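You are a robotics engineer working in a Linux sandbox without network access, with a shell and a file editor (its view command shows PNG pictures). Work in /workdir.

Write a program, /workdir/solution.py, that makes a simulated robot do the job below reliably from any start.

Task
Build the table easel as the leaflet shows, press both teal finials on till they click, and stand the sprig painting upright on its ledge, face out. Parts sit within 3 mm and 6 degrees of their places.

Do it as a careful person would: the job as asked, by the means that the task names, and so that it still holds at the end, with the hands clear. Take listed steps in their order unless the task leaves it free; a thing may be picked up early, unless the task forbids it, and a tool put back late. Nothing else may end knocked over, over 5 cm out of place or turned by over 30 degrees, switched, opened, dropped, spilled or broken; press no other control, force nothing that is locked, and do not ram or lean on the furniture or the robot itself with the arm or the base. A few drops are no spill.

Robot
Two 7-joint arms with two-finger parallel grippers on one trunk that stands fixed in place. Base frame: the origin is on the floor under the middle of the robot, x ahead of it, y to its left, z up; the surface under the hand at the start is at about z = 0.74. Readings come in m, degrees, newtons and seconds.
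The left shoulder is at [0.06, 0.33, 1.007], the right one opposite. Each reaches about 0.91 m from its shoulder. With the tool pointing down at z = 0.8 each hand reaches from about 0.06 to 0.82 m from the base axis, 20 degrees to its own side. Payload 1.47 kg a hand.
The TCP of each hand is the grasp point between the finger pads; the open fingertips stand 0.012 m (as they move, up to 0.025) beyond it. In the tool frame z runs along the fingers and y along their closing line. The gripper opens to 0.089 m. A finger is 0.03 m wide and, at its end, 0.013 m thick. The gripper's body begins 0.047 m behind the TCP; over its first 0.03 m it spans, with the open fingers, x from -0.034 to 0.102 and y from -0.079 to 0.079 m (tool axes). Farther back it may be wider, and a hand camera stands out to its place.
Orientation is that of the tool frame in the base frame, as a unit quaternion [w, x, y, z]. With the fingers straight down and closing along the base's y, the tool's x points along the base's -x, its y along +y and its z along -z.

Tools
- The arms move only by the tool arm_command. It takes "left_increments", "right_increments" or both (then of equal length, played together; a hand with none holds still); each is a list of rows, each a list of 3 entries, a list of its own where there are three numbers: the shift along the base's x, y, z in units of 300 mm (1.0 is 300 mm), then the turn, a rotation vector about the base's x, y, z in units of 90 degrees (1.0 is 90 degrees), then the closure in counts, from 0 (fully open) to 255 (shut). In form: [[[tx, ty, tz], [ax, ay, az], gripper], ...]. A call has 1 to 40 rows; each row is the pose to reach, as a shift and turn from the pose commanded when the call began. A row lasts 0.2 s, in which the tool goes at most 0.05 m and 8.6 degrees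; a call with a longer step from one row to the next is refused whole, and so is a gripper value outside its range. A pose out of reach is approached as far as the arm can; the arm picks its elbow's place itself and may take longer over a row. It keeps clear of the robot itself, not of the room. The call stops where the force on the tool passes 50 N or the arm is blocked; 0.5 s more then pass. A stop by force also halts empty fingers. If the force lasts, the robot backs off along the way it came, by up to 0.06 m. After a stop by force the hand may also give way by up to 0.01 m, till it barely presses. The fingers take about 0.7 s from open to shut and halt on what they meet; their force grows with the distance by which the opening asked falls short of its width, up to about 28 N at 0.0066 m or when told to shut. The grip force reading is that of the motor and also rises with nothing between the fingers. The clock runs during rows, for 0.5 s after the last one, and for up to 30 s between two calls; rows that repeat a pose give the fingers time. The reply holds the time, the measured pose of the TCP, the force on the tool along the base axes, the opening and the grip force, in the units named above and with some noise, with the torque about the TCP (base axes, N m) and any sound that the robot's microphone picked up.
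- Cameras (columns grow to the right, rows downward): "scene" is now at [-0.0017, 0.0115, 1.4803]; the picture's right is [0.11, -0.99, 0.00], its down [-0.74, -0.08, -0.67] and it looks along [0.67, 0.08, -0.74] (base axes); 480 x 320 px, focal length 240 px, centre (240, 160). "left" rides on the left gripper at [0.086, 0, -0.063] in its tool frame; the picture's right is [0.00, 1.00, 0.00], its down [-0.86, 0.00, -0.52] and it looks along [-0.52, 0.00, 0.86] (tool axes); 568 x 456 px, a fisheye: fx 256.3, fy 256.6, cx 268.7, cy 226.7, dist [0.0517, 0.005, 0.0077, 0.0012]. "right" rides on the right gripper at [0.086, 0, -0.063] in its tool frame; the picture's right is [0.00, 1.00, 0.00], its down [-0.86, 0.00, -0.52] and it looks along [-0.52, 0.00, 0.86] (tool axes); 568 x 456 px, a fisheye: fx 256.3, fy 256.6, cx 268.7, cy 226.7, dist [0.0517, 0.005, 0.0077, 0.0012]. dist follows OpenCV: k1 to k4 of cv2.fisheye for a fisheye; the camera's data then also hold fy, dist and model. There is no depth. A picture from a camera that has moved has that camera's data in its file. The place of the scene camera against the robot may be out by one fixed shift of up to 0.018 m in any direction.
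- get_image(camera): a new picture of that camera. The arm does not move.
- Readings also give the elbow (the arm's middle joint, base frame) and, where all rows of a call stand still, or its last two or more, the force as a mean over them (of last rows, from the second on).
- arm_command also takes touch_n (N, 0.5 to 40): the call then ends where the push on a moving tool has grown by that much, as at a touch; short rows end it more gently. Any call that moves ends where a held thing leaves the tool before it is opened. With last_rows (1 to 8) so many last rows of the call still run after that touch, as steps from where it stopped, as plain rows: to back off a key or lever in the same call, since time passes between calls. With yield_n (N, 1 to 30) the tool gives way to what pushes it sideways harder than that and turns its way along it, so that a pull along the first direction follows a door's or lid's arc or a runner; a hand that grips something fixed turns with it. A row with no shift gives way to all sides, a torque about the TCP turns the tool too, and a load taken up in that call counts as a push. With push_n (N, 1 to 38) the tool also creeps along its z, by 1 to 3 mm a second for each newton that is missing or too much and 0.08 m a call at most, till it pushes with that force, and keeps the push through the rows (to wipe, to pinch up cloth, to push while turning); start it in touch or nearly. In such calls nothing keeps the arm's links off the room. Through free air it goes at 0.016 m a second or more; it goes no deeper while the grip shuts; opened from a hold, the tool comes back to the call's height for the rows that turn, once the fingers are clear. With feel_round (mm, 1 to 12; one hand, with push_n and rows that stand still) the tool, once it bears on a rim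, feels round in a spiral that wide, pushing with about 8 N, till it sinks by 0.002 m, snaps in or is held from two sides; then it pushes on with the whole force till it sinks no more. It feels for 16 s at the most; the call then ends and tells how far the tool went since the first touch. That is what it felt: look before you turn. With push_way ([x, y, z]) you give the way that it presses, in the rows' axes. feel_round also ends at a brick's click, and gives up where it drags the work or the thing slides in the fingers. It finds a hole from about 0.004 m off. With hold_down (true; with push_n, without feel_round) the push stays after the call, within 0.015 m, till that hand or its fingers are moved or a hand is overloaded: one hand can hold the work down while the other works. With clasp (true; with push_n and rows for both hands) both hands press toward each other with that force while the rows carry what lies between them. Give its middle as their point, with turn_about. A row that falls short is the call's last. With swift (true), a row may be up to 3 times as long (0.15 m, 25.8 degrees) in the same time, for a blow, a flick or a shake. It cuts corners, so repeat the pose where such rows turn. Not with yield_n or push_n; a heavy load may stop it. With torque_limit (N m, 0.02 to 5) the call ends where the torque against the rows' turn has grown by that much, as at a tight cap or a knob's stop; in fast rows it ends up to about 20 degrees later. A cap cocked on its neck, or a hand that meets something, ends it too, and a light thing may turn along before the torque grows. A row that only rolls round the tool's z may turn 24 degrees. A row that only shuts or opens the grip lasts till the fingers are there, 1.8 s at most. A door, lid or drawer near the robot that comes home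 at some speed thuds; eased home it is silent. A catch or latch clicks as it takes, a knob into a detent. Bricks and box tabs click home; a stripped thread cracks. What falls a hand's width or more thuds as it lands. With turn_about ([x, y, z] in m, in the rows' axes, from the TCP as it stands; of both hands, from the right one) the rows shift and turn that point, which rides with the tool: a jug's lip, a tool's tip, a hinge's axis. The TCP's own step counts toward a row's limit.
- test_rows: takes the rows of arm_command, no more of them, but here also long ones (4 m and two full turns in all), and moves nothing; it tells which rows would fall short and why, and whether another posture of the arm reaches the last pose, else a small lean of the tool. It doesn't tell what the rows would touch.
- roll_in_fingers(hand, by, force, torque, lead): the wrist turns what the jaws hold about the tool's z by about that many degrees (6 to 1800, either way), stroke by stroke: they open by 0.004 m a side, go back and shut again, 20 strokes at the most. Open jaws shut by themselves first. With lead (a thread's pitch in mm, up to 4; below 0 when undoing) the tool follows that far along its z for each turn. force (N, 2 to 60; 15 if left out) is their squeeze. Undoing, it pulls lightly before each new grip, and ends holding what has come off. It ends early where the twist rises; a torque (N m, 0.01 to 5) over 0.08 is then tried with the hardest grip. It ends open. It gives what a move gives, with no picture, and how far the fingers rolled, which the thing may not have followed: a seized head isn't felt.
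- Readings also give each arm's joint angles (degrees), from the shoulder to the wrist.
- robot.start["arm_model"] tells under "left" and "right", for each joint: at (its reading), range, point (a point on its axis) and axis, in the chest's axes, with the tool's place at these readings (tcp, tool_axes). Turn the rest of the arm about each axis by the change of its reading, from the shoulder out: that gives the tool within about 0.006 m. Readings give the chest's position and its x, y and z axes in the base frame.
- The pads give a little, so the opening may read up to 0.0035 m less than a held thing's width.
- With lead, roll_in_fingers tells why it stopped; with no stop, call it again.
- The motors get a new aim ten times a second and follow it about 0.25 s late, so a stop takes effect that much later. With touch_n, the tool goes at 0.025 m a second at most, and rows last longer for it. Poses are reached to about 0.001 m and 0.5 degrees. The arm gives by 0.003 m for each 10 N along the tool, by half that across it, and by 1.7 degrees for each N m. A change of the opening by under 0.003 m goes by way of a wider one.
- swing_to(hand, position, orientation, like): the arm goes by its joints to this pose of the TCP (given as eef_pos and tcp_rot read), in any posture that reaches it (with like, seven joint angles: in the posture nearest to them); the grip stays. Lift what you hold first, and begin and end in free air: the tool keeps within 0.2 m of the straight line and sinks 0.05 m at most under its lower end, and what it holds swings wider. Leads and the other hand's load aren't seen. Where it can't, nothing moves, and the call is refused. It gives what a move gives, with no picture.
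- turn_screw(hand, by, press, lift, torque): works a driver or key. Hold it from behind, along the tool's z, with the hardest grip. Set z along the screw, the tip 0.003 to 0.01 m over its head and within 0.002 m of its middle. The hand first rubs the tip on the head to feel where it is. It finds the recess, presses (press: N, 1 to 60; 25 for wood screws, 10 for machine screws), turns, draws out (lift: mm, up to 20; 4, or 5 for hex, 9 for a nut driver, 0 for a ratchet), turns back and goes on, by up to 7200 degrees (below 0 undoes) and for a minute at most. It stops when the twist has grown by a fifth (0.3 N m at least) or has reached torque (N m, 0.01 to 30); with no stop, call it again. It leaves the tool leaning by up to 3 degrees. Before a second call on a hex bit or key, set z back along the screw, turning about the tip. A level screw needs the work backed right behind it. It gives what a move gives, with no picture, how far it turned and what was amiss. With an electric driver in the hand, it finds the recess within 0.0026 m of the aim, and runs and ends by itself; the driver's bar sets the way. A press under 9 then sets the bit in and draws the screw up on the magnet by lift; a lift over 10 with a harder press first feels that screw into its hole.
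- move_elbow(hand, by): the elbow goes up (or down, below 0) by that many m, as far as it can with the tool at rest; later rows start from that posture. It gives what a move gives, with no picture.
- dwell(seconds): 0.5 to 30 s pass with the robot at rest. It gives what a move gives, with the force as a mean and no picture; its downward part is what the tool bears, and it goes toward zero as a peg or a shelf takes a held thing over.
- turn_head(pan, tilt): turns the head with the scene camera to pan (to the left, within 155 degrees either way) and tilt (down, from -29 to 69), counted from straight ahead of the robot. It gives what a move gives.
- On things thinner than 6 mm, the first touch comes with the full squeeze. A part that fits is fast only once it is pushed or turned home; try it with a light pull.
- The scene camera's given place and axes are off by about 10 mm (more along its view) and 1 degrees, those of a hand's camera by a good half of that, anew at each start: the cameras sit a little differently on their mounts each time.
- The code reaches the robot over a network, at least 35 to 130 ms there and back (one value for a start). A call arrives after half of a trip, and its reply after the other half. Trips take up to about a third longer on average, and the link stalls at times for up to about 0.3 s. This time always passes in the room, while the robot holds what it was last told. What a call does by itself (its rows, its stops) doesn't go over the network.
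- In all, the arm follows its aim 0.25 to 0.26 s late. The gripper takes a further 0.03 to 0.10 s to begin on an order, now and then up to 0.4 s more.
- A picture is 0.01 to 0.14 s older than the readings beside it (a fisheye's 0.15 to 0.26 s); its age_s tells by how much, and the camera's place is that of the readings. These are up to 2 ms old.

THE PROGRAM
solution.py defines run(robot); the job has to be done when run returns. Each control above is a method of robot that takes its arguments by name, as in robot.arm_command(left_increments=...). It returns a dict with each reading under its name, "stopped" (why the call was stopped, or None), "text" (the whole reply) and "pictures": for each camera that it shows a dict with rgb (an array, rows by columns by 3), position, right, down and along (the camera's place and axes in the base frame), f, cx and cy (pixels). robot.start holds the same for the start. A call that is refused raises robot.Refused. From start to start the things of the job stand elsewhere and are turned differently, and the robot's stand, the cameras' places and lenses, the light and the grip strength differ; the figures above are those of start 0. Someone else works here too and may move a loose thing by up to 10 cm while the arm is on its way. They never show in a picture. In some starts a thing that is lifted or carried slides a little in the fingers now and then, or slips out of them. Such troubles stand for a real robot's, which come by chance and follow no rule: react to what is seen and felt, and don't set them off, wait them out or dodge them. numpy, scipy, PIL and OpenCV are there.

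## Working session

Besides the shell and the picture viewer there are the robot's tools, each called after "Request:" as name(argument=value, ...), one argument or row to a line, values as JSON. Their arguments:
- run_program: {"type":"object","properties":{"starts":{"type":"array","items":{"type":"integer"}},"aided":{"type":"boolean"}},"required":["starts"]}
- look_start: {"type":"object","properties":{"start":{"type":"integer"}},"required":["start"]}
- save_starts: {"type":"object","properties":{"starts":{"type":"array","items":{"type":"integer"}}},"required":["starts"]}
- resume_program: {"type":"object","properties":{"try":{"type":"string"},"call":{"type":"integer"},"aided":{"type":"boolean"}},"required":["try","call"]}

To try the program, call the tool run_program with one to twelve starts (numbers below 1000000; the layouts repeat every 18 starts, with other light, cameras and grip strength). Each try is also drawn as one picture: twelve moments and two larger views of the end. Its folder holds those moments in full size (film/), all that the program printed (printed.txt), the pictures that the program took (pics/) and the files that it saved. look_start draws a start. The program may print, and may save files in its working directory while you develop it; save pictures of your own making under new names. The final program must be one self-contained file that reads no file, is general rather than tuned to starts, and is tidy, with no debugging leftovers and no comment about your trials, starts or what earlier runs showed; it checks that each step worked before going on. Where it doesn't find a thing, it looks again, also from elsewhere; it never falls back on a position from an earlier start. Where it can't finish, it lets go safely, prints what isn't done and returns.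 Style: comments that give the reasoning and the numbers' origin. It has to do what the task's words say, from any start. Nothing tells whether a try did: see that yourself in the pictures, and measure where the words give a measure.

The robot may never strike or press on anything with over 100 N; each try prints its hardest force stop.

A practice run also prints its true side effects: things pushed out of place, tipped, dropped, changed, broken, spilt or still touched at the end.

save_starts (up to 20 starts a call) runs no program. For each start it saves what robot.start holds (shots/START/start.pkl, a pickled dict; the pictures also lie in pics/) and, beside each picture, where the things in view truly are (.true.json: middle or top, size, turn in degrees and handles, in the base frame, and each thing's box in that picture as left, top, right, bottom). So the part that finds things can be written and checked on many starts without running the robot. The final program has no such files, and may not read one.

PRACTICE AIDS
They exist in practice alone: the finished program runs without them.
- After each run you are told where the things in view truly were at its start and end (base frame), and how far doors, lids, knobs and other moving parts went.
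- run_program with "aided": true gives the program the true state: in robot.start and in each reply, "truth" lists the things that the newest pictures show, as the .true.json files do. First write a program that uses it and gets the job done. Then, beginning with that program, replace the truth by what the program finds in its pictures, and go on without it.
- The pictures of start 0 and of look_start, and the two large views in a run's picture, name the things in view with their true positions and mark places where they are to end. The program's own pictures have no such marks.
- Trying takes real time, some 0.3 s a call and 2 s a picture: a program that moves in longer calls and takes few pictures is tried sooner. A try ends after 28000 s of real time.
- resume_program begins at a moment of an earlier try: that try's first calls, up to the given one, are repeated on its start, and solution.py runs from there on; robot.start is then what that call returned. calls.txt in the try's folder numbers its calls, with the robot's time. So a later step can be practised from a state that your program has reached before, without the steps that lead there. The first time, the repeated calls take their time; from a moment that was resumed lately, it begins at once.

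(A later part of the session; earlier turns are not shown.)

```bash
cd /workdir; cat src/e_world.py
```

```text
# ---------------------------------------------------------------- what is where

class Step:
    """A step of the leaflet: a kind of part, where on the base it is set, and from how far (mm) over that it engages."""

    def __init__(self, name, shape, foot, entry):
        self.name, self.shape, self.entry = name, shape, entry * MM
        self.place = self.final = shift(np.array(foot) * MM)
        if shape is PAINTING:
            # It is set down on its front bottom edge, leaning forward so that the hand clears the rail,
            # and then tipped back about its rear bottom edge until it meets the sides' slope.
            self.final = self.place @ shift(5.5 * MM, 0, 0) @ turn(Y, 18.6) @ shift(-6 * MM, 0, 0)
            self.place = self.place @ shift(-5 * MM, 0, 0) @ turn(Y, -6) @ shift(5 * MM, 0, 0)


PAINTING_FOOT = (TOE_PEG[0] + LEDGE_LIP + 7.5, 0, TOE_PEG[2] + LEDGE_FLOOR)   # 1.5 mm clear of the lip
STEPS = [Step("left side", SIDE, (0, SPAN, 0), 12), Step("right side", SIDE, (0, -SPAN, 0), 12),
         Step("ledge", LEDGE, TOE_PEG, 9.5), Step("rail", RAIL, TOP_PEG, 20),
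         Step("left finial", FINIAL, np.add(TOP_PEG, (0, SPAN, RAIL_THICK)), 8),
         Step("right finial", FINIAL, np.add(TOP_PEG, (0, -SPAN, RAIL_THICK)), 8),
         Step("painting", PAINTING, PAINTING_FOOT, 9)]


def resting(shape, rotation):
    """A part turned by rotation, with its middle over the origin and its lowest point at z = 0."""
    T = rotation @ shift(-shape.middle)
    return shift(0, 0, -apply(T, shape.corners)[:, 2].min()) @ T


# The ways in which a part can lie on a level surface, as turns from upright; the odd angles are
# those of the faces of its convex hull.
RESTS = {shape: [resting(shape, turn(axis, angle)) for axis, angle in turns] for shape, turns in {
    BASE: [(Y, 0)],
    SIDE: [(X, 90), (X, -90)],
    LEDGE: [(Y, 0), (Y, -90), (Y, 90), (Y, 155.8)],
    RAIL: [(Y, 0), (Y, 90)],
    FINIAL: [(Y, 0), (Y, 79.5), (Y, 180)],
    PAINTING: [(Y, 0), (Y, 90)]}.items()}

# From some rests (by their number) no grasp leads to upright. The part is then turned that way some
# 15 degrees past its tipping point and let go, high enough (mm) for the leaning fingers.
TIPPED = {(shape, number): shift(0, 0, height * MM) @ resting(shape, turn(Y, angle)) for shape, number, angle, height in
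          [(LEDGE, 1, -45, 3), (LEDGE, 2, 45, 3), (LEDGE, 3, 232, 8), (RAIL, 1, 47, 3), (FINIAL, 2, 125, 9)]}

# Turns that leave a part looking and working the same.
SYMMETRIES = {shape: [np.eye(4)] for shape in RESTS}
SYMMETRIES[FINIAL] = [turn(Z, angle) for angle in range(0, 360, 15)]
SYMMETRIES[RAIL] += [shift(RAIL.middle) @ turn(axis, 180) @ shift(-RAIL.middle) for axis in (X, Y, Z)]

# What redness() gives for each part's colour under any of the lights; it tells the ledge from the rail.
TINTS = {BASE: (0.12, 0.42), SIDE: (0.14, 0.42), LEDGE: (0.32, 0.7), RAIL: (0.06, 0.25),
         FINIAL: (-0.9, -0.1), PAINTING: (0.02, 0.35)}

BEARS = {SIDE: (LEDGE, RAIL), LEDGE: (PAINTING,), RAIL: (FINIAL,), PAINTING: ()}
BLOCK_DEPTHS = {SIDE: 12 * MM, PAINTING: 18 * MM}   # how deep these stand in their blocks

FOUND = 0.52   # a part that is there has a support of 0.6 to 0.9, a chance match less than 0.45


def misfit(shape, T, goal):
    """By how far (m) and how much (degrees) a part is off a goal, whichever of its like ways round it is."""
    degrees = min(angle_between(T, goal @ S) for S in SYMMETRIES[shape])
    if shape is FINIAL:
        degrees = tilt(inverse(goal) @ T)
    return np.linalg.norm(apply(T, shape.middle) - apply(goal, shape.middle)), degrees


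def rest_number(shape, T):
    """Which of its rests a part's pose is nearest to."""
    return int(np.argmin([min(tilt(T @ S @ inverse(rest)) for S in SYMMETRIES[shape]) for rest in RESTS[shape]]))


class Part:
    """A piece of the kit. It has no pose while it is lost or held; once built in, it has a step and a seat."""

    def __init__(self, shape, home=None):
        self.shape, self.name, self.home = shape, shape.name, home   # home: where on the board it is kept
        self.pose = self.last = None
        self.step = self.seat = None   # the seat is its pose on the base
        self.sure = False              # whether it is known which way round it lies
        self.held = False
        self.failures = collections.Counter()   # for each arm and grasp, how often that led to trouble


class World:
    """The board and the parts, as last seen."""

    def __init__(self, board):
        self.base, self.board = Part(BASE, shift(-60 * MM, 0, 18 * MM)), board
        self.parts = [self.base, *(Part(SIDE, T) for T in SIDE_BLOCKS), Part(PAINTING, PAINTING_BLOCK),
                      Part(RAIL), Part(LEDGE), Part(FINIAL), Part(FINIAL)]

    def slabs(self):
        return [TABLE_SLAB.moved(self.board), BOARD_SLAB.moved(self.board)]

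    def bodies(self, *but):
        return [solid for part in self.parts if part.pose is not None and part not in but
                for solid in part.shape.at(part.pose)]

    def solids(self, *but):
        """All that stands on the table and the board, but the given parts."""
        return BOARD.at(self.board) + self.bodies(*but)

    def ground(self, points):
        """The points, let down onto the table, the board or the base."""
        points = np.array(points, float)
        points[..., 2] = self.board[2, 3] - 6 * MM
        for T, half in ((self.board, (0.16, 0.39)), (self.base.pose, (0.06, 0.08))):
            if T is not None:
                points[(np.abs(apply(inverse(T), points)[..., :2]) < half).all(-1), 2] = T[2, 3]
        return points

    def obstacles(self):
        """All that a moving hand must keep off, also the room in which a lost part may be standing."""
        unknown = [box((-120, 120), (-120, 120), (0, np.ptp(part.shape.corners[:, 2]) / MM + 20))
                   .moved(shift(self.ground(part.last[:3, 3]))) for part in self.lost() if part.last is not None]
        return self.solids() + self.slabs() + unknown

    def built(self):
        return [part for part in self.parts if part.seat is not None]

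    def open_steps(self):
        return [step for step in STEPS if all(part.step is not step for part in self.parts)]

    def lost(self):
        return [part for part in self.parts if part.pose is None and part.seat is None and not part.held]

    def put(self, part, T):
        """Note a pose, or with None that the part is lost; what is built on the base moves with it."""
        if T is None:
            part.last, part.sure = part.last if part.pose is None else part.pose, False
        part.pose = T
        if part is self.base:
            for other in self.built():
                other.pose = None if T is None else T @ other.seat

    def whole(self, part):
        """The shape to look for, and what else stands about: the base goes with all that is built on it."""
        members = self.built() if part is self.base else []
        return part.shape.joined([(other.shape, other.seat) for other in members]), self.solids(part, *members)

    def follow_board(self, views, spread):
        """Measure the board anew, within about spread mm of where it was. False if it is not there."""
        fit = locate(BOARD, self.board, views, self.bodies(), (spread, 0.7 * spread, 0.7, 0.1, 0.1, spread / 14))
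        if fit.support > FOUND - 0.1:
            self.board = level(fit.pose[:3, 3], heading(fit.pose))
        return fit.support > FOUND - 0.1

    def follow(self, part, views, screens=()):
        """Measure a part anew near where it was. False if it is not there."""
        shape, others = self.whole(part)
        fit = track(shape, part.pose, views, others + list(screens),
                    (0.7, 0.7, 0.3, 0.1, 0.1, 0.5), (6, 6, 0.3, 0.1, 0.1, 5))
        if fit.support < FOUND - 0.07:
            return False
        self.put(part, fit.pose)
        return True

    def adopt(self, part, step, T):
        """Count a part as built in if it is within the task's bounds, less the error of measuring."""
        seat = step.final
        if part.shape is PAINTING:   # it may stand anywhere along the ledge for now
            seat = shift(0, np.clip(apply(inverse(self.base.pose) @ T, PAINTING.middle)[1], -0.02, 0.02), 0) @ seat
        offset, degrees = misfit(part.shape, T, self.base.pose @ seat)
        if offset > 2.5 * MM or degrees > 4.5:
            return False
        part.step, part.seat, part.pose = step, seat, self.base.pose @ seat
        return True

    def review(self, views, parts, strike=False):
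        """Whether the pictures show built parts in their places. With strike, those that are not count as loose."""
        well = True
        for part in sorted(parts, key=lambda part: -STEPS.index(part.step)):
            fit = track(part.shape, part.pose, views, self.solids(part),
                        (0.7, 0.7, 0.7, 0.5, 0.5, 0.7), (3, 3, 4, 3, 3, 3))
            if fit.support > FOUND - 0.1 and self.adopt(part, part.step, fit.pose):
                continue
            well = False
            # What bears others, or has clicked on, cannot be taken up again without taking them along.
            bound = part.shape is FINIAL or any(other.shape in BEARS[part.shape] for other in self.built())
            if strike and fit.count > 40 and (fit.support < 0.3 or fit.support > FOUND and not bound):
                part.step = part.seat = None
                self.put(part, fit.pose if fit.support > FOUND else None)
        return well

    def blocks(self, shape):
        """The poses in which parts of a kind stand in their blocks."""
        return [self.board @ part.home for part in self.parts if part.shape is shape]

    def stages(self, part, near, rests):
        """Poses at which a part could be put down for a while, in its block or in one of the rests; near ones first."""
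        shape, solids = part.shape, self.solids(part)
        if shape in BLOCK_DEPTHS:
            yield from sorted((T for T in self.blocks(shape) if clearance(apply(T, shape.skin), self.bodies(part)) > 0),
                              key=lambda T: distance(T, near))
        ways = []
        for rest, yaw in itertools.product(rests, range(0, 360, 45)):
            if all(misfit(shape, turn(Z, yaw) @ rest, way)[1] > 20 for way, _ in ways):
                ways.append((turn(Z, yaw) @ rest, []))
        spots = apply(self.board, ground_grid((-0.135, -0.36), (0.14, 0.37), 0.03).reshape(-1, 3))
        for spot in sorted(spots, key=lambda spot: np.linalg.norm(spot - apply(near, shape.middle))):
            for way, offered in ways:
                if all(np.linalg.norm(spot - old) > 0.08 for old in offered):
                    skin = apply(shift(spot) @ way, shape.skin)
                    if np.ptp(self.ground(skin)[:, 2]) < MM and clearance(skin, solids) >= 0.025:
                        offered.append(spot)
                        yield shift(spot) @ way

    def escapes(self, part):
        """Level pushes (way, length) that nothing stands against, those that bring a part most into the open first."""
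        skin, solids, options = apply(part.pose, part.shape.skin), self.solids(part), []
        touching = min(clearance(skin, solids), 0) - 1.5 * MM
        for way in (self.board[:3, :3] @ turn(Z, yaw)[:3, 0] for yaw in range(0, 360, 30)):
            for length in np.arange(0.01, 0.125, 0.01):
                middle = apply(inverse(self.board), skin.mean(0) + way * length)
                if clearance(skin + way * length, solids) < touching:
                    break
                if length > 0.025 and np.all(np.abs(middle[:2]) < (0.13, 0.36)):
                    shadow = self.ground(skin + way * length) * (1, 1, 0) + (self.board[2, 3] + 6 * MM) * Z
                    room = np.min([solid.gap(shadow) for solid in solids], axis=0)
                    options.append((np.minimum(room, 0.035).mean() + 0.3 * min(room.min(), 0.03) - 0.03 * length,
                                    way, length))
        return [option[1:] for option in sorted(options, key=lambda option: -option[0])]

    def watch(self, view, *but):
        """Give up for lost the loose parts that a picture should show well and doesn't: someone moved them."""
        for part in self.parts[1:]:
            if part.pose is not None and part.seat is None and part not in but and distance(view.pose, part.pose) < 0.33:
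                fit = locate(part.shape, part.pose, [view], self.solids(part), (0.7, 0.7, 0.3, 0.2, 0.2, 0.5))
                whole = len(part.shape.outline(apply(inverse(part.pose), view.eye))[0])
                if fit.count > 0.7 * whole and fit.support < 0.35:
                    self.put(part, None)

    def judge(self, part, guess, views, propped=False):
        """Fit a part near a guess; the support is marked down for a wrong colour or a place that is taken."""
        shape, others = self.whole(part)
        spread = (7, 7, 8, 12, 12, 6) if propped else (4, 4, 1, 0.3, 0.3, 15 if part.shape is FINIAL else 3)
        fit = locate(shape, guess, views, others, spread)
        low, high = TINTS[part.shape]
        tint = redness(part.shape, fit.pose, views, others)
        fit.support -= 3 * max(low - tint, tint - high, 0)
        sunk = np.min([solid.gap(apply(fit.pose, part.shape.skin)) for solid in others + self.slabs()], axis=0)
        if (sunk < -3 * MM).mean() > 0.15 or fit.count < 30:
            fit.support = 0
        return fit

    def settled(self, shape, T):
        """The pose made exactly level and set on the ground, if it is within measuring error of that."""
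        for rest in RESTS[shape]:
            up = (T @ inverse(rest))[:3, 2]
            if shape is FINIAL:   # round: only the slope of its axis counts, and its y is taken level
                axis = T[:3, 2]
                if abs(tilt(T) - tilt(rest)) > 9:
                    continue
                flat = level(apply(T, shape.middle), np.degrees(np.arctan2(axis[1], axis[0])))
            elif up[2] > np.cos(np.radians(2.5)):
                flat = level(apply(T, shape.middle), heading(T @ inverse(rest)))
            else:
                continue
            flat[:3, 3] = self.ground(flat[:3, 3])
            if abs(apply(flat @ rest, shape.middle)[2] - apply(T, shape.middle)[2]) < 2.5 * MM:
                return flat @ rest
        return T

    def variants(self, shape, T):
        """The other ways in which a part could lie at the same place, lengthwise as in T."""
        spot = self.ground(apply(T, shape.middle))
        if shape is FINIAL:
            upright, lying, head_down = RESTS[FINIAL]
            return [shift(spot) @ way for way in [upright, head_down] + [turn(Z, yaw) @ lying for yaw in range(0, 360, 45)]]
        if shape in (LEDGE, RAIL):
            yaw = np.degrees(np.arctan2(-T[0, 1], T[1, 1]))
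            return [level(spot, yaw + half) @ rest for rest in RESTS[shape] for half in (0, 180)[:1 + (shape is LEDGE)]]
        return []

    def confirm(self, part, guess, views):
        """Settle from close pictures just how a loose part lies. From afar a lip or a finial's foot hardly shows."""
        best = self.judge(part, guess, views)
        for T in self.variants(part.shape, best.pose):
            if np.any(np.array(misfit(part.shape, T, best.pose)) > (4 * MM, 25)):
                fit = self.judge(part, T, views)
                best = fit if fit.support > best.support + 0.01 else best
        part.sure = best.support > FOUND
        if part.sure:
            self.put(part, self.settled(part.shape, best.pose))
        return part.sure

    def guesses(self, part, sweep):
        """Likely poses of a part anywhere in a sweep, the likeliest first."""
        if part.home is not None:
            yield self.board @ part.home
        if part.last is not None:   # it may have dropped straight into its place
            yield from (self.base.pose @ step.final for step in self.open_steps() if step.shape is part.shape)
        if part.shape is FINIAL:
            yield from itertools.chain(*zip(*(self.variants(FINIAL, shift(spot)) for spot in sweep.teal_spots(4))))
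            return
        for rest in RESTS[part.shape]:
            for T in sweep.by_edges(part.shape, rest, 4):
                turned = shift(apply(T, part.shape.middle)) @ turn(Z, 180) @ shift(-apply(T, part.shape.middle)) @ T
                if part is self.base:   # either way round it looks the same: the easel is to face the robot
                    yield min(T, turned, key=lambda T: angle_between(T, self.board))
                else:                   # from above, it hardly shows on which side the ledge's lip is
                    yield from (T, turned)[:1 + (part.shape is LEDGE)]

    def search(self, parts, views, middle=None):
        """Look for lost parts in the pictures, all over the table or round a point."""
        centre, half = (self.board[:2, 3] - (0.05, 0), (0.26, 0.56)) if middle is None else (middle[:2], 0.2)
        sweep = Sweep(views, self.ground(ground_grid(centre - half, centre + half, Sweep.STEP)))
        for part in parts:
            fits, taken = [Fit(None)], self.solids(part)
            for T in self.guesses(part, sweep):
                if clearance(apply(T, [part.shape.middle]), taken) > -2 * MM:
                    fits.append(self.judge(part, T, views))
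                if fits[-1].support > FOUND + 0.08:
                    break
            else:   # it may lie aslant, with one end on something
                fits += [self.judge(part, shift(0, 0, 6 * MM) @ fit.pose, views, propped=True)
                         for fit in sorted(fits[1:], key=lambda fit: -fit.support)[:4]]
            best = max(fits, key=lambda fit: fit.support)
            if best.support > FOUND:
                self.put(part, self.settled(part.shape, best.pose))
                part.sure = part.home is not None and distance(part.pose, self.board @ part.home) < 5 * MM
```

```bash
cd /workdir; cat src/f_plan.py
```

```text
# ---------------------------------------------------------------- grasps and ways

class Grasp:
    """The tool's pose in a part's frame, the width that it holds, and a cost for a less sure hold."""

    def __init__(self, T, width, cost):
        self.pose, self.width, self.cost = T, width, cost


def pinches(point, axis, down, width, below, leans, cost=0.0, offset=8):
    """Grasps that close along axis on a point, leaning about that axis from the direction down.

    The pads' lowest corner comes to lie below the point by below; a leaning pad takes the point
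    toward that corner by up to offset. Sizes in mm; a pad is 30 wide.
    """
    grasps = []
    for lean in leans:
        aside, angle = offset * np.clip(lean / 30, -1, 1), np.radians(lean)
        depth = (below - 15 * abs(np.sin(angle)) + aside * np.sin(angle)) / np.cos(angle)
        T = shift(np.array(point) * MM) @ turn(axis, lean) @ pose(np.transpose([np.cross(axis, down), axis, down]))
        T = T @ shift(aside * MM, 0, depth * MM - tip_reach(width * MM))
        grasps += [Grasp(T @ turn(Z, half), width * MM, cost + abs(lean) / 60) for half in (0, 180)]
    return grasps


LEANS = (0, 12, -12, 24, -24, 36, -36)
DEPTHS = ((5, 0), (-0.5, 3))   # tips 2.5 mm over the ground, or, less sure, high enough to stand over the board's edge
LIFT = 0.03   # a part is first lifted straight up by this much: out of its block, or off what it lies on
SHOVE_GAP = 6 * MM   # fingers that are to push a part come down this far beside it
FINIAL_BULGE = (0, 0, 15.5)

# Grasps that are firm enough to build a part in.
GRASPS = {
    # On the long peg's axis, deep enough to hold the plate and leave the peg clear of the palm.
    # Lying flat, it is taken across its flanks, square to the line that halves their taper, by a hand that
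    # leans toward the top: leaning as far the other way then stands it up.
    SIDE: (pinches((24, 0, 135), Y, -Z, 12, 22, LEANS[:5])
           + [grasp for face in (1, -1) for z, cost in ((100, 2), (75, 2), (50, 2.3), (125, 3))
              for grasp in pinches((19.4 + 0.093 * (z - 100), 0, z), apply(turn(Y, 5.2), X), -face * Y,
                                   44 - 0.335 * (z - 100), 3.5, face * np.array([0, 30, 38, 45, 52, 60]), cost)]),
    # In the middle, where the hand passes between the sides, or at an end, outside them.
    LEDGE: [grasp for y in (0, 64, -64) for below, cost in DEPTHS
            for grasp in pinches((-3.5, y, 7.5), X, -Z, 27, below, LEANS, cost + abs(y) / 32)],
    RAIL: [grasp for y in (0, 24, -24, 48, -48) for below, cost in DEPTHS
           for grasp in pinches((0, y, 7.5), X, -Z, 24, below, LEANS, cost + abs(y) / 30)],
    FINIAL: pinches(FINIAL_BULGE, Y, -Z, 23, 10, LEANS) + pinches(FINIAL_BULGE, Y, -Z, 23, 7.5, LEANS[:5], 1),
    # By the top edge only, so that the rear finger stays under the rail.
    PAINTING: pinches((0, 0, 95), X, -Z, 12, 11, LEANS[:3])}

# Grasps that only serve to lay a part down another way or elsewhere. A bar on its flank or its back is held
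# by its upper half, so that it touches down before the leaning fingers do.
LYING = inverse(RESTS[FINIAL][1])[:3, :3] @ -Z   # down, as a lying finial has it
MAKESHIFTS = {
    SIDE: [], PAINTING: [],
    LEDGE: [grasp for y in (0, 32, -32, 60, -60)
            for x, z, axis, down, width in ((-3.5, 32 / 3, X, -Z, 27), (-11, 10.5, Z, X, 21), (4, 6, Z, -X, 12),
                                            (-3.5, 3, X, Z, 27))
            for grasp in pinches((x, y, z), axis, down, width, 6, LEANS[:5], abs(y) / 30)],
    RAIL: [grasp for y in (0, 24, -24, 48, -48) for grasp in pinches((-7, y, 6), Z, X, 12, 6, LEANS[:5], abs(y) / 30)],
    # From lying to upright the hand leans both ways, so first one corner of the pads and then the other
    # is the lowest: the offsets share the room under the bulge between them.
    FINIAL: (pinches(FINIAL_BULGE, Y, LYING, 23, 9, LEANS[:5]) + pinches(FINIAL_BULGE, Y, Z, 23, 5.5, LEANS)
             + [grasp for lean, offset in ((25, -0.6), (32, 1.2), (40, 3), (48, 4.9), (55, 6.5))
                for grasp in pinches(FINIAL_BULGE, Y, LYING, 23, 10.2, [lean], 0, offset)])}


class Hold:
    """A grasp on a part at one place: the part's pose and the tool's, the opening to come and go with, the cost."""

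    def __init__(self, arm, grasp, part_pose, opening=0.0, back=0.0, cost=np.inf):
        self.arm, self.grasp, self.part_pose = arm, grasp, part_pose
        self.tool, self.opening, self.back, self.cost = part_pose @ grasp.pose, opening, back, cost


class Spot:
    """A part at a pose, and how each grasp of each arm would do there."""
    STEEPEST = 62   # degrees of lean beyond which the wrist comes too near the table

    def __init__(self, world, part, T, rise=LIFT, strict=True):
        """Plans are strict, to leave room and reach for a slide in the fingers; a grasp already made is not."""
        self.shape, self.pose, self.rise, self.strict, self.known = part.shape, T, rise, strict, {}
        self.solids, self.slabs, self.failures = world.solids(part), world.slabs(), part.failures

    def ways(self, arm, grasp):
        """The like ways round to take a grasp, cheapest first: the tool upright and the wrist mid-range."""
        if (arm, grasp) not in self.known:
            ways = []
            for S in SYMMETRIES[self.shape]:
                tool = self.pose @ S @ grasp.pose
                lean = 180 - tilt(tool)
                if lean < self.STEEPEST:
                    ways.append([lean / 25 + (arm.chain.roll(tool) / 2.6) ** 4, self.pose @ S, None])
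            self.known[arm, grasp] = sorted(ways, key=lambda way: way[0])
        return self.known[arm, grasp]

    def least(self, arm, grasp):
        return min([way[0] for way in self.ways(arm, grasp)], default=np.inf)

    def best(self, arm, grasp):
        best = Hold(arm, grasp, self.pose)
        for way in self.ways(arm, grasp):
            if way[0] < best.cost:
                way[2] = way[2] or self.test(arm, grasp, way[1], way[0])
                best = min(best, way[2], key=lambda hold: hold.cost)
        return best

    def test(self, arm, grasp, T, cost):
        """The hold with its cost, which is endless if the hand has no room or the arm no reach."""
        hold = Hold(arm, grasp, T)
        tool = hold.tool
        hold.back = tip_reach(grasp.width) - apply(inverse(grasp.pose), self.shape.corners)[:, 2].min() + 0.025
        # A part is let down by touch, so a hand that has one already may as well reach the ground first.
        costs, least, lowest = {}, *np.multiply((2.5, 1.2) if self.strict else (1, -3.5), MM)
        if not arm.chain.near(tool) or clearance(apply(tool, hand_at(grasp.width).corners), self.slabs) < lowest:
            return hold
        for opening, narrowness in ((grasp.width + 0.018, 0), (grasp.width + 0.008, 0.5)) if grasp.width else ((0, 0),):
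            skin = hand_at(opening).skin
            fouls = self.strict and opening and clearance(apply(tool, skin), self.shape.at(T), 0.01) < 2 * MM
            room = 0 if fouls else 0.01
            for P in ([tool @ shift(0, 0, -back) for back in np.arange(0, hold.back, 0.02)]
                      + [shift(0, 0, self.rise * share) @ tool for share in (0.5, 1)]):
                if room > least:
                    room = min(room, clearance(apply(P, skin), self.solids, 0.01))
            if room > least and clearance(apply(tool, hand_at(opening).corners), self.slabs) > lowest:
                costs[opening] = narrowness + 2.5 * (1 - room / 0.01)
        if not costs:
            return hold
        hold.opening = min(costs, key=costs.get)
        q = arm.chain.natural(tool, self.strict)
        for above in (tool @ shift(0, 0, -hold.back), shift(0, 0, self.rise) @ tool):
            if q is None or clearance(arm.chain.wrist(q), self.solids, 0.08) < 0.065:
                return hold
            q = arm.chain.solve(above, q, strict=self.strict)
        if q is not None:
            stretch = max(0.0, np.radians(70) - q[3])   # a nearly straight arm is less exact
            hold.cost = cost + costs[hold.opening] + 1.5 * stretch
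        return hold


def transfer(options, start, end):
    """The cheapest pair of holds at two spots with one of the options (arm, grasp); None if there is none."""
    def own(arm, grasp):
        return grasp.cost + 0.8 * start.failures[arm, grasp]

    def least(option):
        return own(*option) + start.least(*option) + end.least(*option)

    best, lowest = None, np.inf
    for option in sorted(options, key=least):
        if least(option) >= lowest:
            break
        take = start.best(*option)
        if take.cost < np.inf:
            give = end.best(*option)
            if own(*option) + take.cost + give.cost < lowest:
                best, lowest = (take, give), own(*option) + take.cost + give.cost
    return best


def contact(skin, way):
    """Where fingers that come along a way, aimed at a part's middle, meet it: 3 mm under its top there."""
    offsets = skin - skin.mean(0)
    lane = offsets[np.abs(offsets @ np.cross(Z, way)) < 14 * MM]
    first = lane[lane @ way < (lane @ way).min() + 4 * MM]
    return skin.mean(0) + way * (first @ way).min() + Z * (first[:, 2].max() - min(6 * MM, 0.5 * np.ptp(first[:, 2]) + 2 * MM))


def shove(arms, spot, point, way, length, leans):
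    """The best hold with which shut fingers push a part by length along a level way, from a point on its face."""
    holds = []
    for lean, half, arm in itertools.product(leans, (0, 180), arms):
        axis = np.cross(Z, way)
        tool = turn(axis, -lean) @ pose(np.transpose([np.cross(axis, -Z), axis, -Z]))
        corner = np.sign(tool[:3, 0] @ way) * 15 * MM   # the fingertips' leading edge
        tool = shift(point) @ tool @ shift(-corner, 0, -tip_reach(0)) @ turn(Z, half)
        stroke = [spot.test(arm, Grasp(inverse(spot.pose) @ shift(way * ahead) @ tool, 0, 0), spot.pose, lean / 30)
                  for ahead in np.linspace(-SHOVE_GAP, length, 2 + int(length / 0.03))]
        stroke[0].cost = max(hold.cost for hold in stroke) + (arm.chain.roll(tool) / 2.6) ** 4
        holds.append(stroke[0])
    best = min(holds, key=lambda hold: hold.cost)
    return best if best.cost < np.inf else None


def route(world, arm, goal, load=None):
    """Poses by which the tool, with a load (points in its frame), gets to a goal clear of everything.

    It rises, crosses and sinks, or comes in level from the front. The lowest crossing wins, since a part
    that slips then falls least.
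    """
    margin = 0.02   # also covers a part that slides in the fingers on the way
    points = hand_at(arm.opening).skin if load is None else np.vstack([hand_at(arm.opening).skin, load])
    solids, start, chain = world.obstacles(), arm.aim, arm.chain

    def room(T):
        return clearance(apply(T, points), solids, margin)

    def clear(poses, need):
        q = chain.natural(poses[0], strict=False)
        for T in along(poses, 0.012, 6):
            q = None if q is None or room(T) < need else chain.solve(T, q, strict=False)
            if q is None or clearance(chain.wrist(q), solids, 0.08) < 0.06:
                return False
        return True

    @functools.lru_cache(maxsize=None)
    def exit_from(end, height, front):
        """The poses that lead from the start (0) or the goal (1) into free air at a height, or None."""
        T = (start, goal)[end]
        ahead = shift(-front * world.board[:3, 0]) @ T
        above = chain.within_reach(shift(0, 0, height - T[2, 3]) @ ahead) if height > T[2, 3] else ahead
        free = above is not None and room(above) >= margin
        return [ahead, above] if free and clear([T, ahead, above], min(2.5 * MM, room(T) - 0.7 * MM)) else None

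    floor = min(start[2, 3], goal[2, 3])
    detours = [(0.0, 0.0)] + [(x, y) for x in (-0.2, -0.1, 0, 0.1) for y in (-0.14, 0, 0.14) if x or y]
    options = itertools.product(np.arange(floor, max(floor, 1.1) + 0.01, 0.02), detours, (0, 0.04, 0.07, 0.1))
    for height, detour, front in sorted(options, key=lambda way: way[0] + 0.35 * np.hypot(*way[1]) + 0.5 * way[2]):
        first, last = exit_from(0, height, 0), exit_from(1, height, front)
        if first and last:
            middle = chain.halfway(first[1], last[1])
            middle[:2, 3] += detour
            if room(middle) >= margin and clear([first[1], middle, last[1]], margin):
                return [first[1], middle, last[1], last[0], goal]
    raise Trouble(f"the {arm.name} arm has no clear way")
```

```bash
cd /workdir; sed -n 1,270p src/g_job.py
```

```text
# ---------------------------------------------------------------- the job

TABLE_HEIGHT = 0.74   # as the task gives it; the board is 6 mm thick
# Poses for an overview, for the left hand: x and y from the board's middle, then turns about z, x and y.
# The mount can only be told from views that are turned and tilted against each other.
OVERVIEW = [(-0.06, 0.33, 0, 0, -22), (-0.07, 0.26, 80, 0, 0), (-0.13, 0.3, -80, 15, 0), (-0.14, 0.14, -140, 0, -5),
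            (-0.08, 0.04, -70, 0, -20), (-0.07, 0.06, 0, -20, 0), (-0.1, 0.2, 20, 25, 10)]
HOVER = 0.022   # a part is carried to this far over where it engages: it may have slid down in the fingers on the way
# Where to aim (x and y in mm, turn) if a part does not go in: as measured, twice, then round about, in steps
# as wide as the play of a tab in its slot.
NUDGES = [(0, 0, 0), (0, 0, 0), (-1.1, 0, 0), (1.1, 0, 0), (0, 1, 0), (0, -1, 0), (0, 0, 1.5), (0, 0, -1.5),
          (2.2, 0, 0), (-2.2, 0, 0)]


class Moved(Trouble):
    """A part was not where it had been seen; nothing has been touched."""
    patience = 6


class Cramped(Trouble):
    """A part could not be taken where it lay and was pushed aside, which may have moved others too."""
    patience = 6


class Missing(Trouble):
    """A search of the whole table has not found a part."""
    patience = 1


class Load:
    """The part that a hand holds, with its pose in the tool frame."""

    def __init__(self, part, hold):
        self.part, self.arm, self.width, self.pose = part, hold.arm, hold.grasp.width, inverse(hold.grasp.pose)
        self.mishaps = 0

    @property
    def place(self):
        return self.arm.tool @ self.pose

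    @property
    def grasp(self):
        return Grasp(inverse(self.pose), self.width, 0)

    def height(self, goal):
        return (apply(self.place, self.part.shape.middle) - apply(goal, self.part.shape.middle))[2]

    def is_held(self):
        return abs(self.arm.opening - self.width + MM) < max(3.5 * MM, 0.15 * self.width)   # the pads give a little


class Job:
    def __init__(self, robot):
        self.robot, self.readings = robot, dict(robot.start)
        self.arms = [Arm(robot, self.readings, name) for name in ("left", "right")]
        self.world = self.load = None
        self.attempt = None        # the part, arm and grasp of the move that is under way
        self.busy = self.arms[0]   # the arm that was used last; the other one is at rest

    # ------------------------------------------------------------ getting about and looking

    def unfold(self, arm):
        """From the start pose to the rest pose, high over everything, with the wrist unwound."""
        up = arm.aim.copy()
        up[0, 3], up[2, 3] = min(up[0, 3], 0.4), arm.rest[2, 3]
        roll = np.degrees(arm.joints[6]) * np.sign(arm.chain.forward(arm.joints)[2][6, 2])
        arm.travel(up, up @ turn(Z, roll / 2), up @ turn(Z, roll), arm.rest)
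        arm.swing(arm.rest)

    def park(self, arm):
        if distance(arm.aim, arm.rest) > 0.01:
            try:
                arm.travel(*route(self.world, arm, arm.rest))
            except Trouble:   # feel the way up and toward the shoulder, high enough for the arm to swing
                inward = unit((arm.chain.shoulder - arm.aim[:3, 3]) * (1, 1, 0))
                raised = shift(0, 0, 0.04) @ arm.aim
                arm.move(raised, shift(0.08 * inward + (arm.rest - raised)[2, 3] * Z) @ raised, step=5 * MM, touch_n=8)
                if arm.tool[2, 3] < arm.rest[2, 3] - 0.07:
                    raise
                arm.swing(arm.rest)
        if arm.twist() > 17 or arm.strained:
            arm.swing(arm.rest)

    def go(self, arm, goal):
        # The robot lets the elbow drift; ways are planned for the plain posture, so that is taken again in time.
        if arm is not self.busy or not self.load and (arm.twist() > 50 or arm.strained):
            self.park(self.busy)
            self.busy = arm
        load = apply(self.load.pose, self.load.part.shape.skin) if self.load else None
        arm.travel(*route(self.world, arm, goal, load), step=0.03 if self.load else 0.045)

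    def find_board(self):
        ground = ground_grid((0.15, -0.75), (1.0, 0.75), Sweep.STEP) + (TABLE_HEIGHT + 6 * MM) * Z
        for pan, down in ((4, 52), (-10, 46), (18, 46), (4, 62)):
            self.robot.turn_head(pan=pan, tilt=down)
            self.robot.dwell(seconds=0.5)
            board = Sweep([View(self.robot.get_image(camera="scene")["pictures"]["scene"])], ground).board()
            if board is not None:
                return board
        raise Trouble("the blue board is nowhere to be seen")

    def overview(self, arm, offset=(0, 0)):
        """Pictures of an arm's half of the table, from over the tallest part."""
        views, s = [], arm.sign
        for x, y, yaw, roll, pitch in OVERVIEW:
            T = arm.chain.within_reach(self.world.board @ shift(x + offset[0], s * (y + offset[1]), 0.255) @ turn(X, s * roll)
                                       @ turn(Y, pitch) @ turn(Z, s * yaw) @ FINGERS_DOWN)
            if T is not None:
                self.go(arm, T)
                arm.grip(FULL_OPENING)
                views.append(arm.look())
        return views

    def survey(self):
        """Calibrate both hand cameras, then measure the board and find the parts."""
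        for arm in self.arms:
            self.unfold(arm)
        world = self.world = World(self.find_board())
        own = {arm: [] for arm in self.arms}
        for arm in self.arms:
            for offset in ((0, 0), (-0.04, -0.05)):
                own[arm] += self.overview(arm, offset)
                arm.mount, quality = calibrate(own[arm], world.board[2, 3])
                if quality > 0.45:
                    break
        views = sum(own.values(), [])
        if not world.follow_board(views, 28):
            raise Trouble("the hand cameras do not find the board")
        fixed = BOARD.at(world.board)
        kept = [(part.shape, locate(part.shape, world.board @ part.home, views, fixed, (2, 2, 0.5, 0.1, 0.1, 1)))
                for part in world.parts if part.home is not None]
        for arm in self.arms:
            arm.mount = recalibrate(own[arm], [(shape, fit.pose) for shape, fit in kept if fit.support > 0.4], fixed)
        world.follow_board(views, 2)
        world.search(world.parts, views)

    def views_of(self, point, count):
        """Close pictures of a place from several sides, with the open hand as low as is safe."""
        arm = min(self.arms, key=lambda arm: np.linalg.norm(point - arm.chain.shoulder) - 0.12 * (arm is self.busy))
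        solids, skin, views = self.world.obstacles(), hand_at(FULL_OPENING).skin, []
        x, y, _ = point - arm.chain.shoulder
        for yaw in np.degrees(np.arctan2(y, x)) + arm.sign * np.array([125, -125, 0, 65, -65]):
            # 40 mm to the camera's far side of the TCP, a thing is in the middle of the picture and clear of the fingers.
            poses = (arm.chain.within_reach(level(point + height * Z, yaw) @ shift(0.04, 0, 0) @ FINGERS_DOWN)
                     for height in np.arange(0.1, 0.31, 0.025))
            T = next((T for T in poses if T is not None and clearance(apply(T, skin), solids, 0.04) >= 0.03), None)
            if T is not None and len(views) < count:
                self.go(arm, T)
                arm.grip(FULL_OPENING)
                views.append(arm.look())
        return views

    def find(self, part):
        """Make sure where and how a loose part lies: at its place, near it, or anywhere on the table."""
        world = self.world
        for offset in (None, (0, 0), (-0.06, 0.06)):
            if offset is not None:
                views = [view for arm in sorted(self.arms, key=lambda arm: arm is not self.busy)
                         for view in self.overview(arm, offset)]
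                world.search(world.lost(), views)
            for _ in range(2):
                known = part.last if part.pose is None else part.pose
                if known is None:
                    break
                middle = apply(known, part.shape.middle)
                views = self.views_of(world.ground(middle), 2 if part.pose is not None else 3)
                if part.pose is not None and world.confirm(part, part.pose, views):
                    return
                world.put(part, None)
                world.search([part], views, middle)
                if part.pose is None:
                    break
        part.last = None
        raise Missing(f"the {part.name} cannot be found")

    # ------------------------------------------------------------ picking

    def sight(self, part, hold):
        """Look at the part under the hand and fit the grasp to where it is now."""
        before = part.pose
        view = hold.arm.look()
        if not (self.world.follow(part, [view]) if part.sure else self.world.confirm(part, before, [view])):
            self.world.put(part, None)
            raise Moved(f"the {part.name} is gone")
        self.world.watch(view, part)
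        if np.any(np.array(misfit(part.shape, part.pose, before)) > (5 * MM, 5)):
            raise Moved(f"the {part.name} does not lie as it was seen before")
        hold.part_pose = min((part.pose @ S for S in SYMMETRIES[part.shape]), key=lambda T: angle_between(T, hold.part_pose))
        hold.tool = hold.part_pose @ hold.grasp.pose

    def grasp(self, part, hold):
        arm, self.attempt = hold.arm, (part, hold.arm, hold.grasp)
        self.go(arm, hold.tool @ shift(0, 0, -hold.back))
        arm.grip(hold.opening)
        self.sight(part, hold)
        arm.travel(hold.tool @ shift(0, 0, -hold.back), step=0.02)
        try:
            arm.creep(hold.tool)
            self.sight(part, hold)
            arm.settle(hold.tool, 0.9 * MM)
            arm.grip(0)
            self.world.put(part, None)
            load = Load(part, hold)
            if not load.is_held():
                arm.grip(hold.opening)
                raise Trouble(f"the fingers missed the {part.name}")
        except Trouble:
            arm.travel(hold.tool @ shift(0, 0, -hold.back), step=0.015)
            raise
        self.load, part.held, arm.heard = load, True, ""

    def pick(self, part, hold):
        self.grasp(part, hold)
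        hold.arm.creep(shift(0, 0, LIFT) @ hold.arm.aim)

    # ------------------------------------------------------------ placing

    def measure(self, on_base):
        """See how the part sits in the fingers and, in the same picture, where the easel is."""
        load, world = self.load, self.world
        view, shape = load.arm.look(), load.part.shape
        if not load.is_held():
            raise Trouble(f"the {shape.name} slipped out")
        # The pads fix it across their faces; along them it may have slid or swung.
        twist = 6 if load.width > 0.035 else 0.7   # on the side's tapered flanks the pads fix less
        near, far = (0.7, 0.4, 0.7, 0.5, 0.7, 0.5), (6, 0.5, 9, twist, 10, twist)
        if shape is PAINTING:   # edge-on, a swing can hardly be told from a slide; it hangs plumb, so take the slide
            far = (0.7, 0.5, 9, 0.7, 0.7, 0.7)
        fit = track(shape, load.place, [view], world.solids(), near, far, frame=view.tool)
        if fit.support < FOUND - 0.1:
            raise Trouble(f"the {shape.name} cannot be made out in the fingers")
        if shape is not PAINTING or distance(fit.pose, load.place) > 3 * MM:   # less would be the fit's own error
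            load.pose = inverse(view.tool) @ fit.pose
        if on_base and not world.follow(world.base, [view], shape.at(fit.pose)):
            raise Trouble("the easel is not where it was")

    def align(self, goal, gap, on_base):
        """Hold the part at a gap over its goal, until a new picture asks for hardly any change."""
        load = self.load
        for _ in range(4):
            target = shift(0, 0, gap) @ goal() @ inverse(load.pose)
            load.arm.creep(target)
            self.measure(on_base)
            if np.all(np.array(misfit(load.part.shape, target @ load.pose, shift(0, 0, gap) @ goal())) < (2 * MM, 2)):
                return

    def lower(self, give, entry, on_base):
        """Carry the part over its place and let it down by touch until it is in. Returns its hold there."""
        load, world, arm = self.load, self.world, self.load.arm
        anchor = (lambda: world.base.pose) if on_base else (lambda: world.board)
        place, nudge = inverse(anchor()) @ give.part_pose, NUDGES[0]

        def goal():
            return anchor() @ level(place[:3, 3] + np.r_[nudge[:2], 0] * MM, nudge[2]) @ pose(place[:3, :3])

        self.go(arm, shift(0, 0, entry + HOVER) @ goal() @ inverse(load.pose))
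        self.measure(on_base)
        for nudge in NUDGES:
            give = Spot(world, load.part, goal(), entry + 0.01, strict=False).test(arm, load.grasp, goal(), 0)
            if give.cost == np.inf:
                raise Trouble(f"the {load.part.name} has slid so that the hand has no room")
            self.align(goal, entry + 5 * MM, on_base)
            arm.settle(shift(0, 0, entry + 4 * MM) @ goal() @ inverse(load.pose), 0.6 * MM, load.pose[:3, 3])
            arm.feel(shift(0, 0, -load.height(goal()) - 9 * MM) @ arm.aim, 5)
            if "snap" in arm.heard:
                return give
            if abs(load.height(goal())) > 2 * MM:
                self.measure(on_base)
            # A hidden slide blurs the painting's height, and only the lip, a whole entry up, could hold it back.
```

```bash
cd /workdir; sed -n 270,530p src/g_job.py
```

```text
            # A hidden slide blurs the painting's height, and only the lip, a whole entry up, could hold it back.
            slack = 0.75 * entry if load.part.shape is PAINTING else entry / 2 if entry else 0.012
            if abs(load.height(goal())) < slack:
                return give
            arm.creep(shift(0, 0, max(entry + 5 * MM - load.height(goal()), 3 * MM)) @ arm.aim)
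        raise Trouble(f"the {load.part.name} does not go into its place")

    def press(self, step):
        """Push a finial home, harder each time, until it clicks."""
        load, arm = self.load, self.load.arm
        for force in (8, 14, 20):
            if "snap" not in arm.heard:
                arm.feel(shift(0, 0, -10 * MM) @ arm.aim, force, step=MM)
        # After a touch the arm backs off a little and draws the side up by the finial: set it down again.
        arm.travel(shift(0, 0, -np.clip(load.height(self.world.base.pose @ step.final), 0, 0.01)) @ arm.aim, step=2 * MM)
        if "snap" not in arm.heard:   # then it was on already, or it stands beside its peg
            self.measure(on_base=True)
            if misfit(FINIAL, load.place, self.world.base.pose @ step.final)[0] > 3 * MM:
                raise Trouble("the finial does not click")

    def tip_back(self):
        """Let the upright painting go and ease its top back between the loose fingers.

        The rail is in the way of leaning it in the grip. It passes its tipping point at 7 degrees and then
        lies on the rear pad, which goes back as far as the rail allows.
        """
        load, base = self.load, self.world.base.pose
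        arm, play = load.arm, 3 * MM
        top = apply(load.place, (0, 0, PAINTING.corners[:, 2].max()))
        load.part.last, load.part.held, self.load = load.place, False, None
        arm.grip(load.width + 2 * play)
        tips = apply(arm.aim, hand_at(load.width + 2 * play).corners)[:, 2].min()
        raised = shift(0, 0, top[2] - 7 * MM - tips) @ arm.aim
        pad = apply(inverse(base) @ arm.tool, (0, 0, tip_reach(load.width)))[0] + load.width / 2 + play
        room = RAIL.corners[:, 0].min() + TOP_PEG[0] * MM - 13 * MM - 3 * MM - pad
        arm.travel(raised, step=0.005)
        arm.feel(shift(base[:3, 0] * room) @ raised, 5)
        arm.travel(shift(0, 0, 0.012) @ arm.aim, step=0.002)

    def release(self, opening, back):
        """Open and back off along the fingers. Until it is seen again, the part counts as lost."""
        arm = self.busy
        if self.load:
            self.load.part.last, self.load.part.held, self.load = self.load.place, False, None
            arm.grip(opening)
        arm.travel(arm.aim @ shift(0, 0, -back), step=0.012)

    def set_down(self, give=None):
        """Put the held part down at a free place. One that is let go past its tipping point stays lost."""
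        world, load, shape = self.world, self.load, self.load.part.shape
        if give is None:
            holds = (Spot(world, load.part, T, strict=False).best(load.arm, load.grasp)
                     for T in itertools.islice(world.stages(load.part, load.place, RESTS[shape]), 150))
            give = next((hold for hold in holds if hold.cost < np.inf), None)
            if give is None:
                return self.let_go()
        in_block = shape in BLOCK_DEPTHS and any(distance(give.part_pose, T) < MM for T in world.blocks(shape))
        give = self.lower(give, BLOCK_DEPTHS[shape] if in_block else 0, on_base=False)
        self.release(give.opening, give.back)
        if min(tilt(give.part_pose @ S @ inverse(rest)) for S in SYMMETRIES[shape] for rest in RESTS[shape]) < 5 or in_block:
            world.put(load.part, give.part_pose)

    def let_go(self):
        """The last resort: lower the load as it hangs, over a free place if there is a way, till it touches."""
        world, load, arm = self.world, self.load, self.load.arm
        points = np.vstack([apply(load.place, load.part.shape.skin), apply(arm.aim, hand_at(arm.opening).skin)])
        foot = np.r_[apply(load.place, load.part.shape.middle)[:2], points[:, 2].min()]
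        spots = apply(world.board, ground_grid((-0.09, -0.3), (0.1, 0.31), 0.03).reshape(-1, 3))
        free = [spot for spot in spots if arm.chain.natural(shift(spot - foot) @ arm.aim, strict=False) is not None]
        with contextlib.suppress(Trouble, ValueError):
            spot = max(free, key=lambda spot: clearance(points + spot - foot, world.solids(), 0.05)
                       - 0.03 * np.linalg.norm(spot - foot))
            self.go(arm, shift(spot - foot + 0.03 * Z) @ arm.aim)
        arm.move(shift(0, 0, -0.25) @ arm.aim, step=4 * MM, touch_n=3)
        self.release(arm.opening + 0.012, 0.05)

    def push(self, hold, way, length):
        """Push a part along with shut fingers, no harder than the loose base and board stand."""
        arm, back = hold.arm, shift(0, 0, -hold.back)
        self.go(arm, hold.tool @ back)
        arm.grip(0)
        if not arm.feel(hold.tool, 4, step=5 * MM):
            arm.settle(hold.tool, 0.6 * MM)
            arm.feel(shift(way * (SHOVE_GAP + length)) @ arm.aim, 4, step=2 * MM if length < 0.02 else 5 * MM)
        clear = shift(-way * 4 * MM) @ arm.aim
        arm.travel(clear, clear @ back, step=0.01)

    def dislodge(self, part):
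        """Push a part that no grasp fits out into the open, along a line through its middle."""
        spot, skin = Spot(self.world, part, part.pose), apply(part.pose, part.shape.skin)
        for way, length in self.world.escapes(part)[:40]:
            hold = shove(self.arms, spot, contact(skin, way), way, length, (0, 15))
            if hold:
                self.push(hold, way, length)
                self.world.put(part, shift(way * length) @ part.pose)
                self.world.put(part, None)
                raise Cramped(f"the {part.name} had to be pushed clear")
        raise Trouble(f"the {part.name} cannot be taken where it lies")

    def centre(self, part):
        """Nothing guides the painting along the ledge: ease it to the middle, by its edge and low, lest it tip."""
        offset = apply(part.seat, PAINTING.middle)[1]
        way = -np.sign(offset) * self.world.base.pose[:3, 1]
        edge = apply(part.pose, (0, np.sign(offset) * 51 * MM, 35 * MM))
        hold = shove(self.arms, Spot(self.world, part, part.pose), edge, way, abs(offset), (20, 30, 40))
        if hold is None:
            raise Trouble("there is no room to push the painting to the middle")
        self.push(hold, way, abs(offset))
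        self.world.adopt(part, part.step, self.world.base.pose @ part.step.final)

    # ------------------------------------------------------------ the steps

    def regrasp(self, part, end):
        """Lay a part down in between, where and how it can be taken for its place, or at least is nearer to that."""
        world, shape, start = self.world, part.shape, Spot(self.world, part, part.pose)
        firm = list(itertools.product(self.arms, GRASPS[shape]))
        every = firm + list(itertools.product(self.arms, MAKESHIFTS[shape]))
        usable = [option for option in every if start.best(*option).cost < np.inf]
        tipped = TIPPED.get((shape, rest_number(shape, part.pose)))
        rests = RESTS[shape][:2 if shape in (SIDE, FINIAL) else 1] if tipped is None else [tipped]
        stages = [Spot(world, part, T) for T in itertools.islice(world.stages(part, part.pose, rests), 120 * bool(usable))]

        @functools.lru_cache(maxsize=None)
        def upright_stages():
            ready = (stage for stage in stages if tilt(stage.pose) < 5 and transfer(firm, stage, end))
            return list(itertools.islice(ready, 6))

        for leads_on in (lambda stage: tipped is not None or transfer(firm, stage, end),
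                         lambda stage: any(transfer(every, stage, other) for other in upright_stages())):
            for stage in stages:
                holds = transfer(usable, start, stage)
                if holds and leads_on(stage):
                    self.pick(part, holds[0])
                    return self.set_down(holds[1])
        self.dislodge(part)

    def do(self, step):
        """Do a step, or bring its part nearer to where that can be done."""
        world = self.world
        goal = world.base.pose @ step.place
        part = min((part for part in world.parts if part.shape is step.shape and part.step is None),
                   key=lambda part: np.inf if part.pose is None else distance(part.pose, goal))
        if part.pose is None:
            self.find(part)
        if part.shape is not FINIAL and world.adopt(part, step, part.pose):
            return
        end = Spot(world, part, goal, step.entry + HOVER)
        holds = transfer(itertools.product(self.arms, GRASPS[part.shape]), Spot(world, part, part.pose), end)
        if holds is None:
            return self.regrasp(part, end)
        take, give = holds
        if part.shape is FINIAL and np.all(np.array(misfit(FINIAL, part.pose, goal)) < (6 * MM, 10)):
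            self.grasp(part, take)   # it is on its peg and may be fast: press, don't lift
        else:
            self.pick(part, take)
            give = self.lower(give, step.entry, on_base=True)
        if step.shape is FINIAL:
            self.press(step)
        elif step.shape is PAINTING:
            self.tip_back()
        self.release(give.opening, give.back)
        world.adopt(part, step, world.base.pose @ step.final)
        views = [take.arm.look()]
        if not (world.follow(world.base, views) and world.review(views, [part])):
            self.audit()

    def audit(self):
        """Look the easel over from all sides; what is not in its place counts as open again."""
        world, base = self.world, self.world.base
        views = []
        for _ in range(2):
            if base.pose is None:
                self.find(base)
            views = self.views_of(apply(base.pose, (0, 0, 0.05)), 3)
            if world.follow(base, views):
                world.review(views, world.built(), strike=True)
                return views
            world.put(base, None)
        raise Trouble("the easel cannot be made out")

    def empty_hand(self):
        """Get rid of the load after a trouble: by plan at first, and more plainly each time that this fails."""
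        load, arm = self.load, self.load.arm
        load.mishaps += 1
        if arm.opening < 3 * MM or "snap" in arm.heard or load.mishaps > 2:
            self.release(arm.opening + 0.012, 0.0 if arm.opening < 3 * MM else 0.04)
        elif load.is_held() and load.mishaps == 1:
            self.measure(on_base=False)
            self.set_down()
        else:
            self.let_go()

    def recover(self):
        """Whatever went wrong, get the hand empty and see where everything is, before anything else is moved."""
        if self.load:
            self.empty_hand()
        self.audit()
        for part in self.world.lost():
            if part.last is not None:
                with contextlib.suppress(Missing):   # it is looked for again when its step comes
                    self.find(part)

    def build(self):
        world, troubles = self.world, []
        shaken, checked = world.base.pose is None, False
        painting = next(part for part in world.parts if part.shape is PAINTING)
        for _ in range(60):
            try:
                if shaken:
                    self.recover()
                    shaken = False
                elif world.open_steps():
                    checked = False
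                    self.do(world.open_steps()[0])
                elif not checked:
                    self.audit()
                    checked = True
                elif abs(apply(painting.seat, PAINTING.middle)[1]) > 1.8 * MM:
                    checked = False
                    self.centre(painting)
                else:
                    return
            except Trouble as trouble:
                troubles.append((len(world.built()), str(trouble)))
                if troubles.count(troubles[-1]) > trouble.patience:
                    raise
                print(f"Trying again: {trouble}.")
                if not isinstance(trouble, Moved):
                    shaken = True
                    if self.attempt:
                        self.attempt[0].failures[self.attempt[1:]] += 1
            self.attempt = None

    def finish(self):
        """Leave the hands empty and clear of the work."""
        while self.load:
            with contextlib.suppress(Trouble):
                self.empty_hand()
        with contextlib.suppress(Trouble):
            self.park(self.busy)


def run(robot):
    job = Job(robot)
    try:
        job.survey()
        job.build()
    except Trouble as trouble:
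        print(f"Stopped: {trouble}.")
    if job.world:
        job.finish()
    missing = [step.name for step in (job.world.open_steps() if job.world else STEPS)]
    print("Not done: " + ", ".join(missing) + "." if missing else "The easel is built and the painting stands on it.")
```

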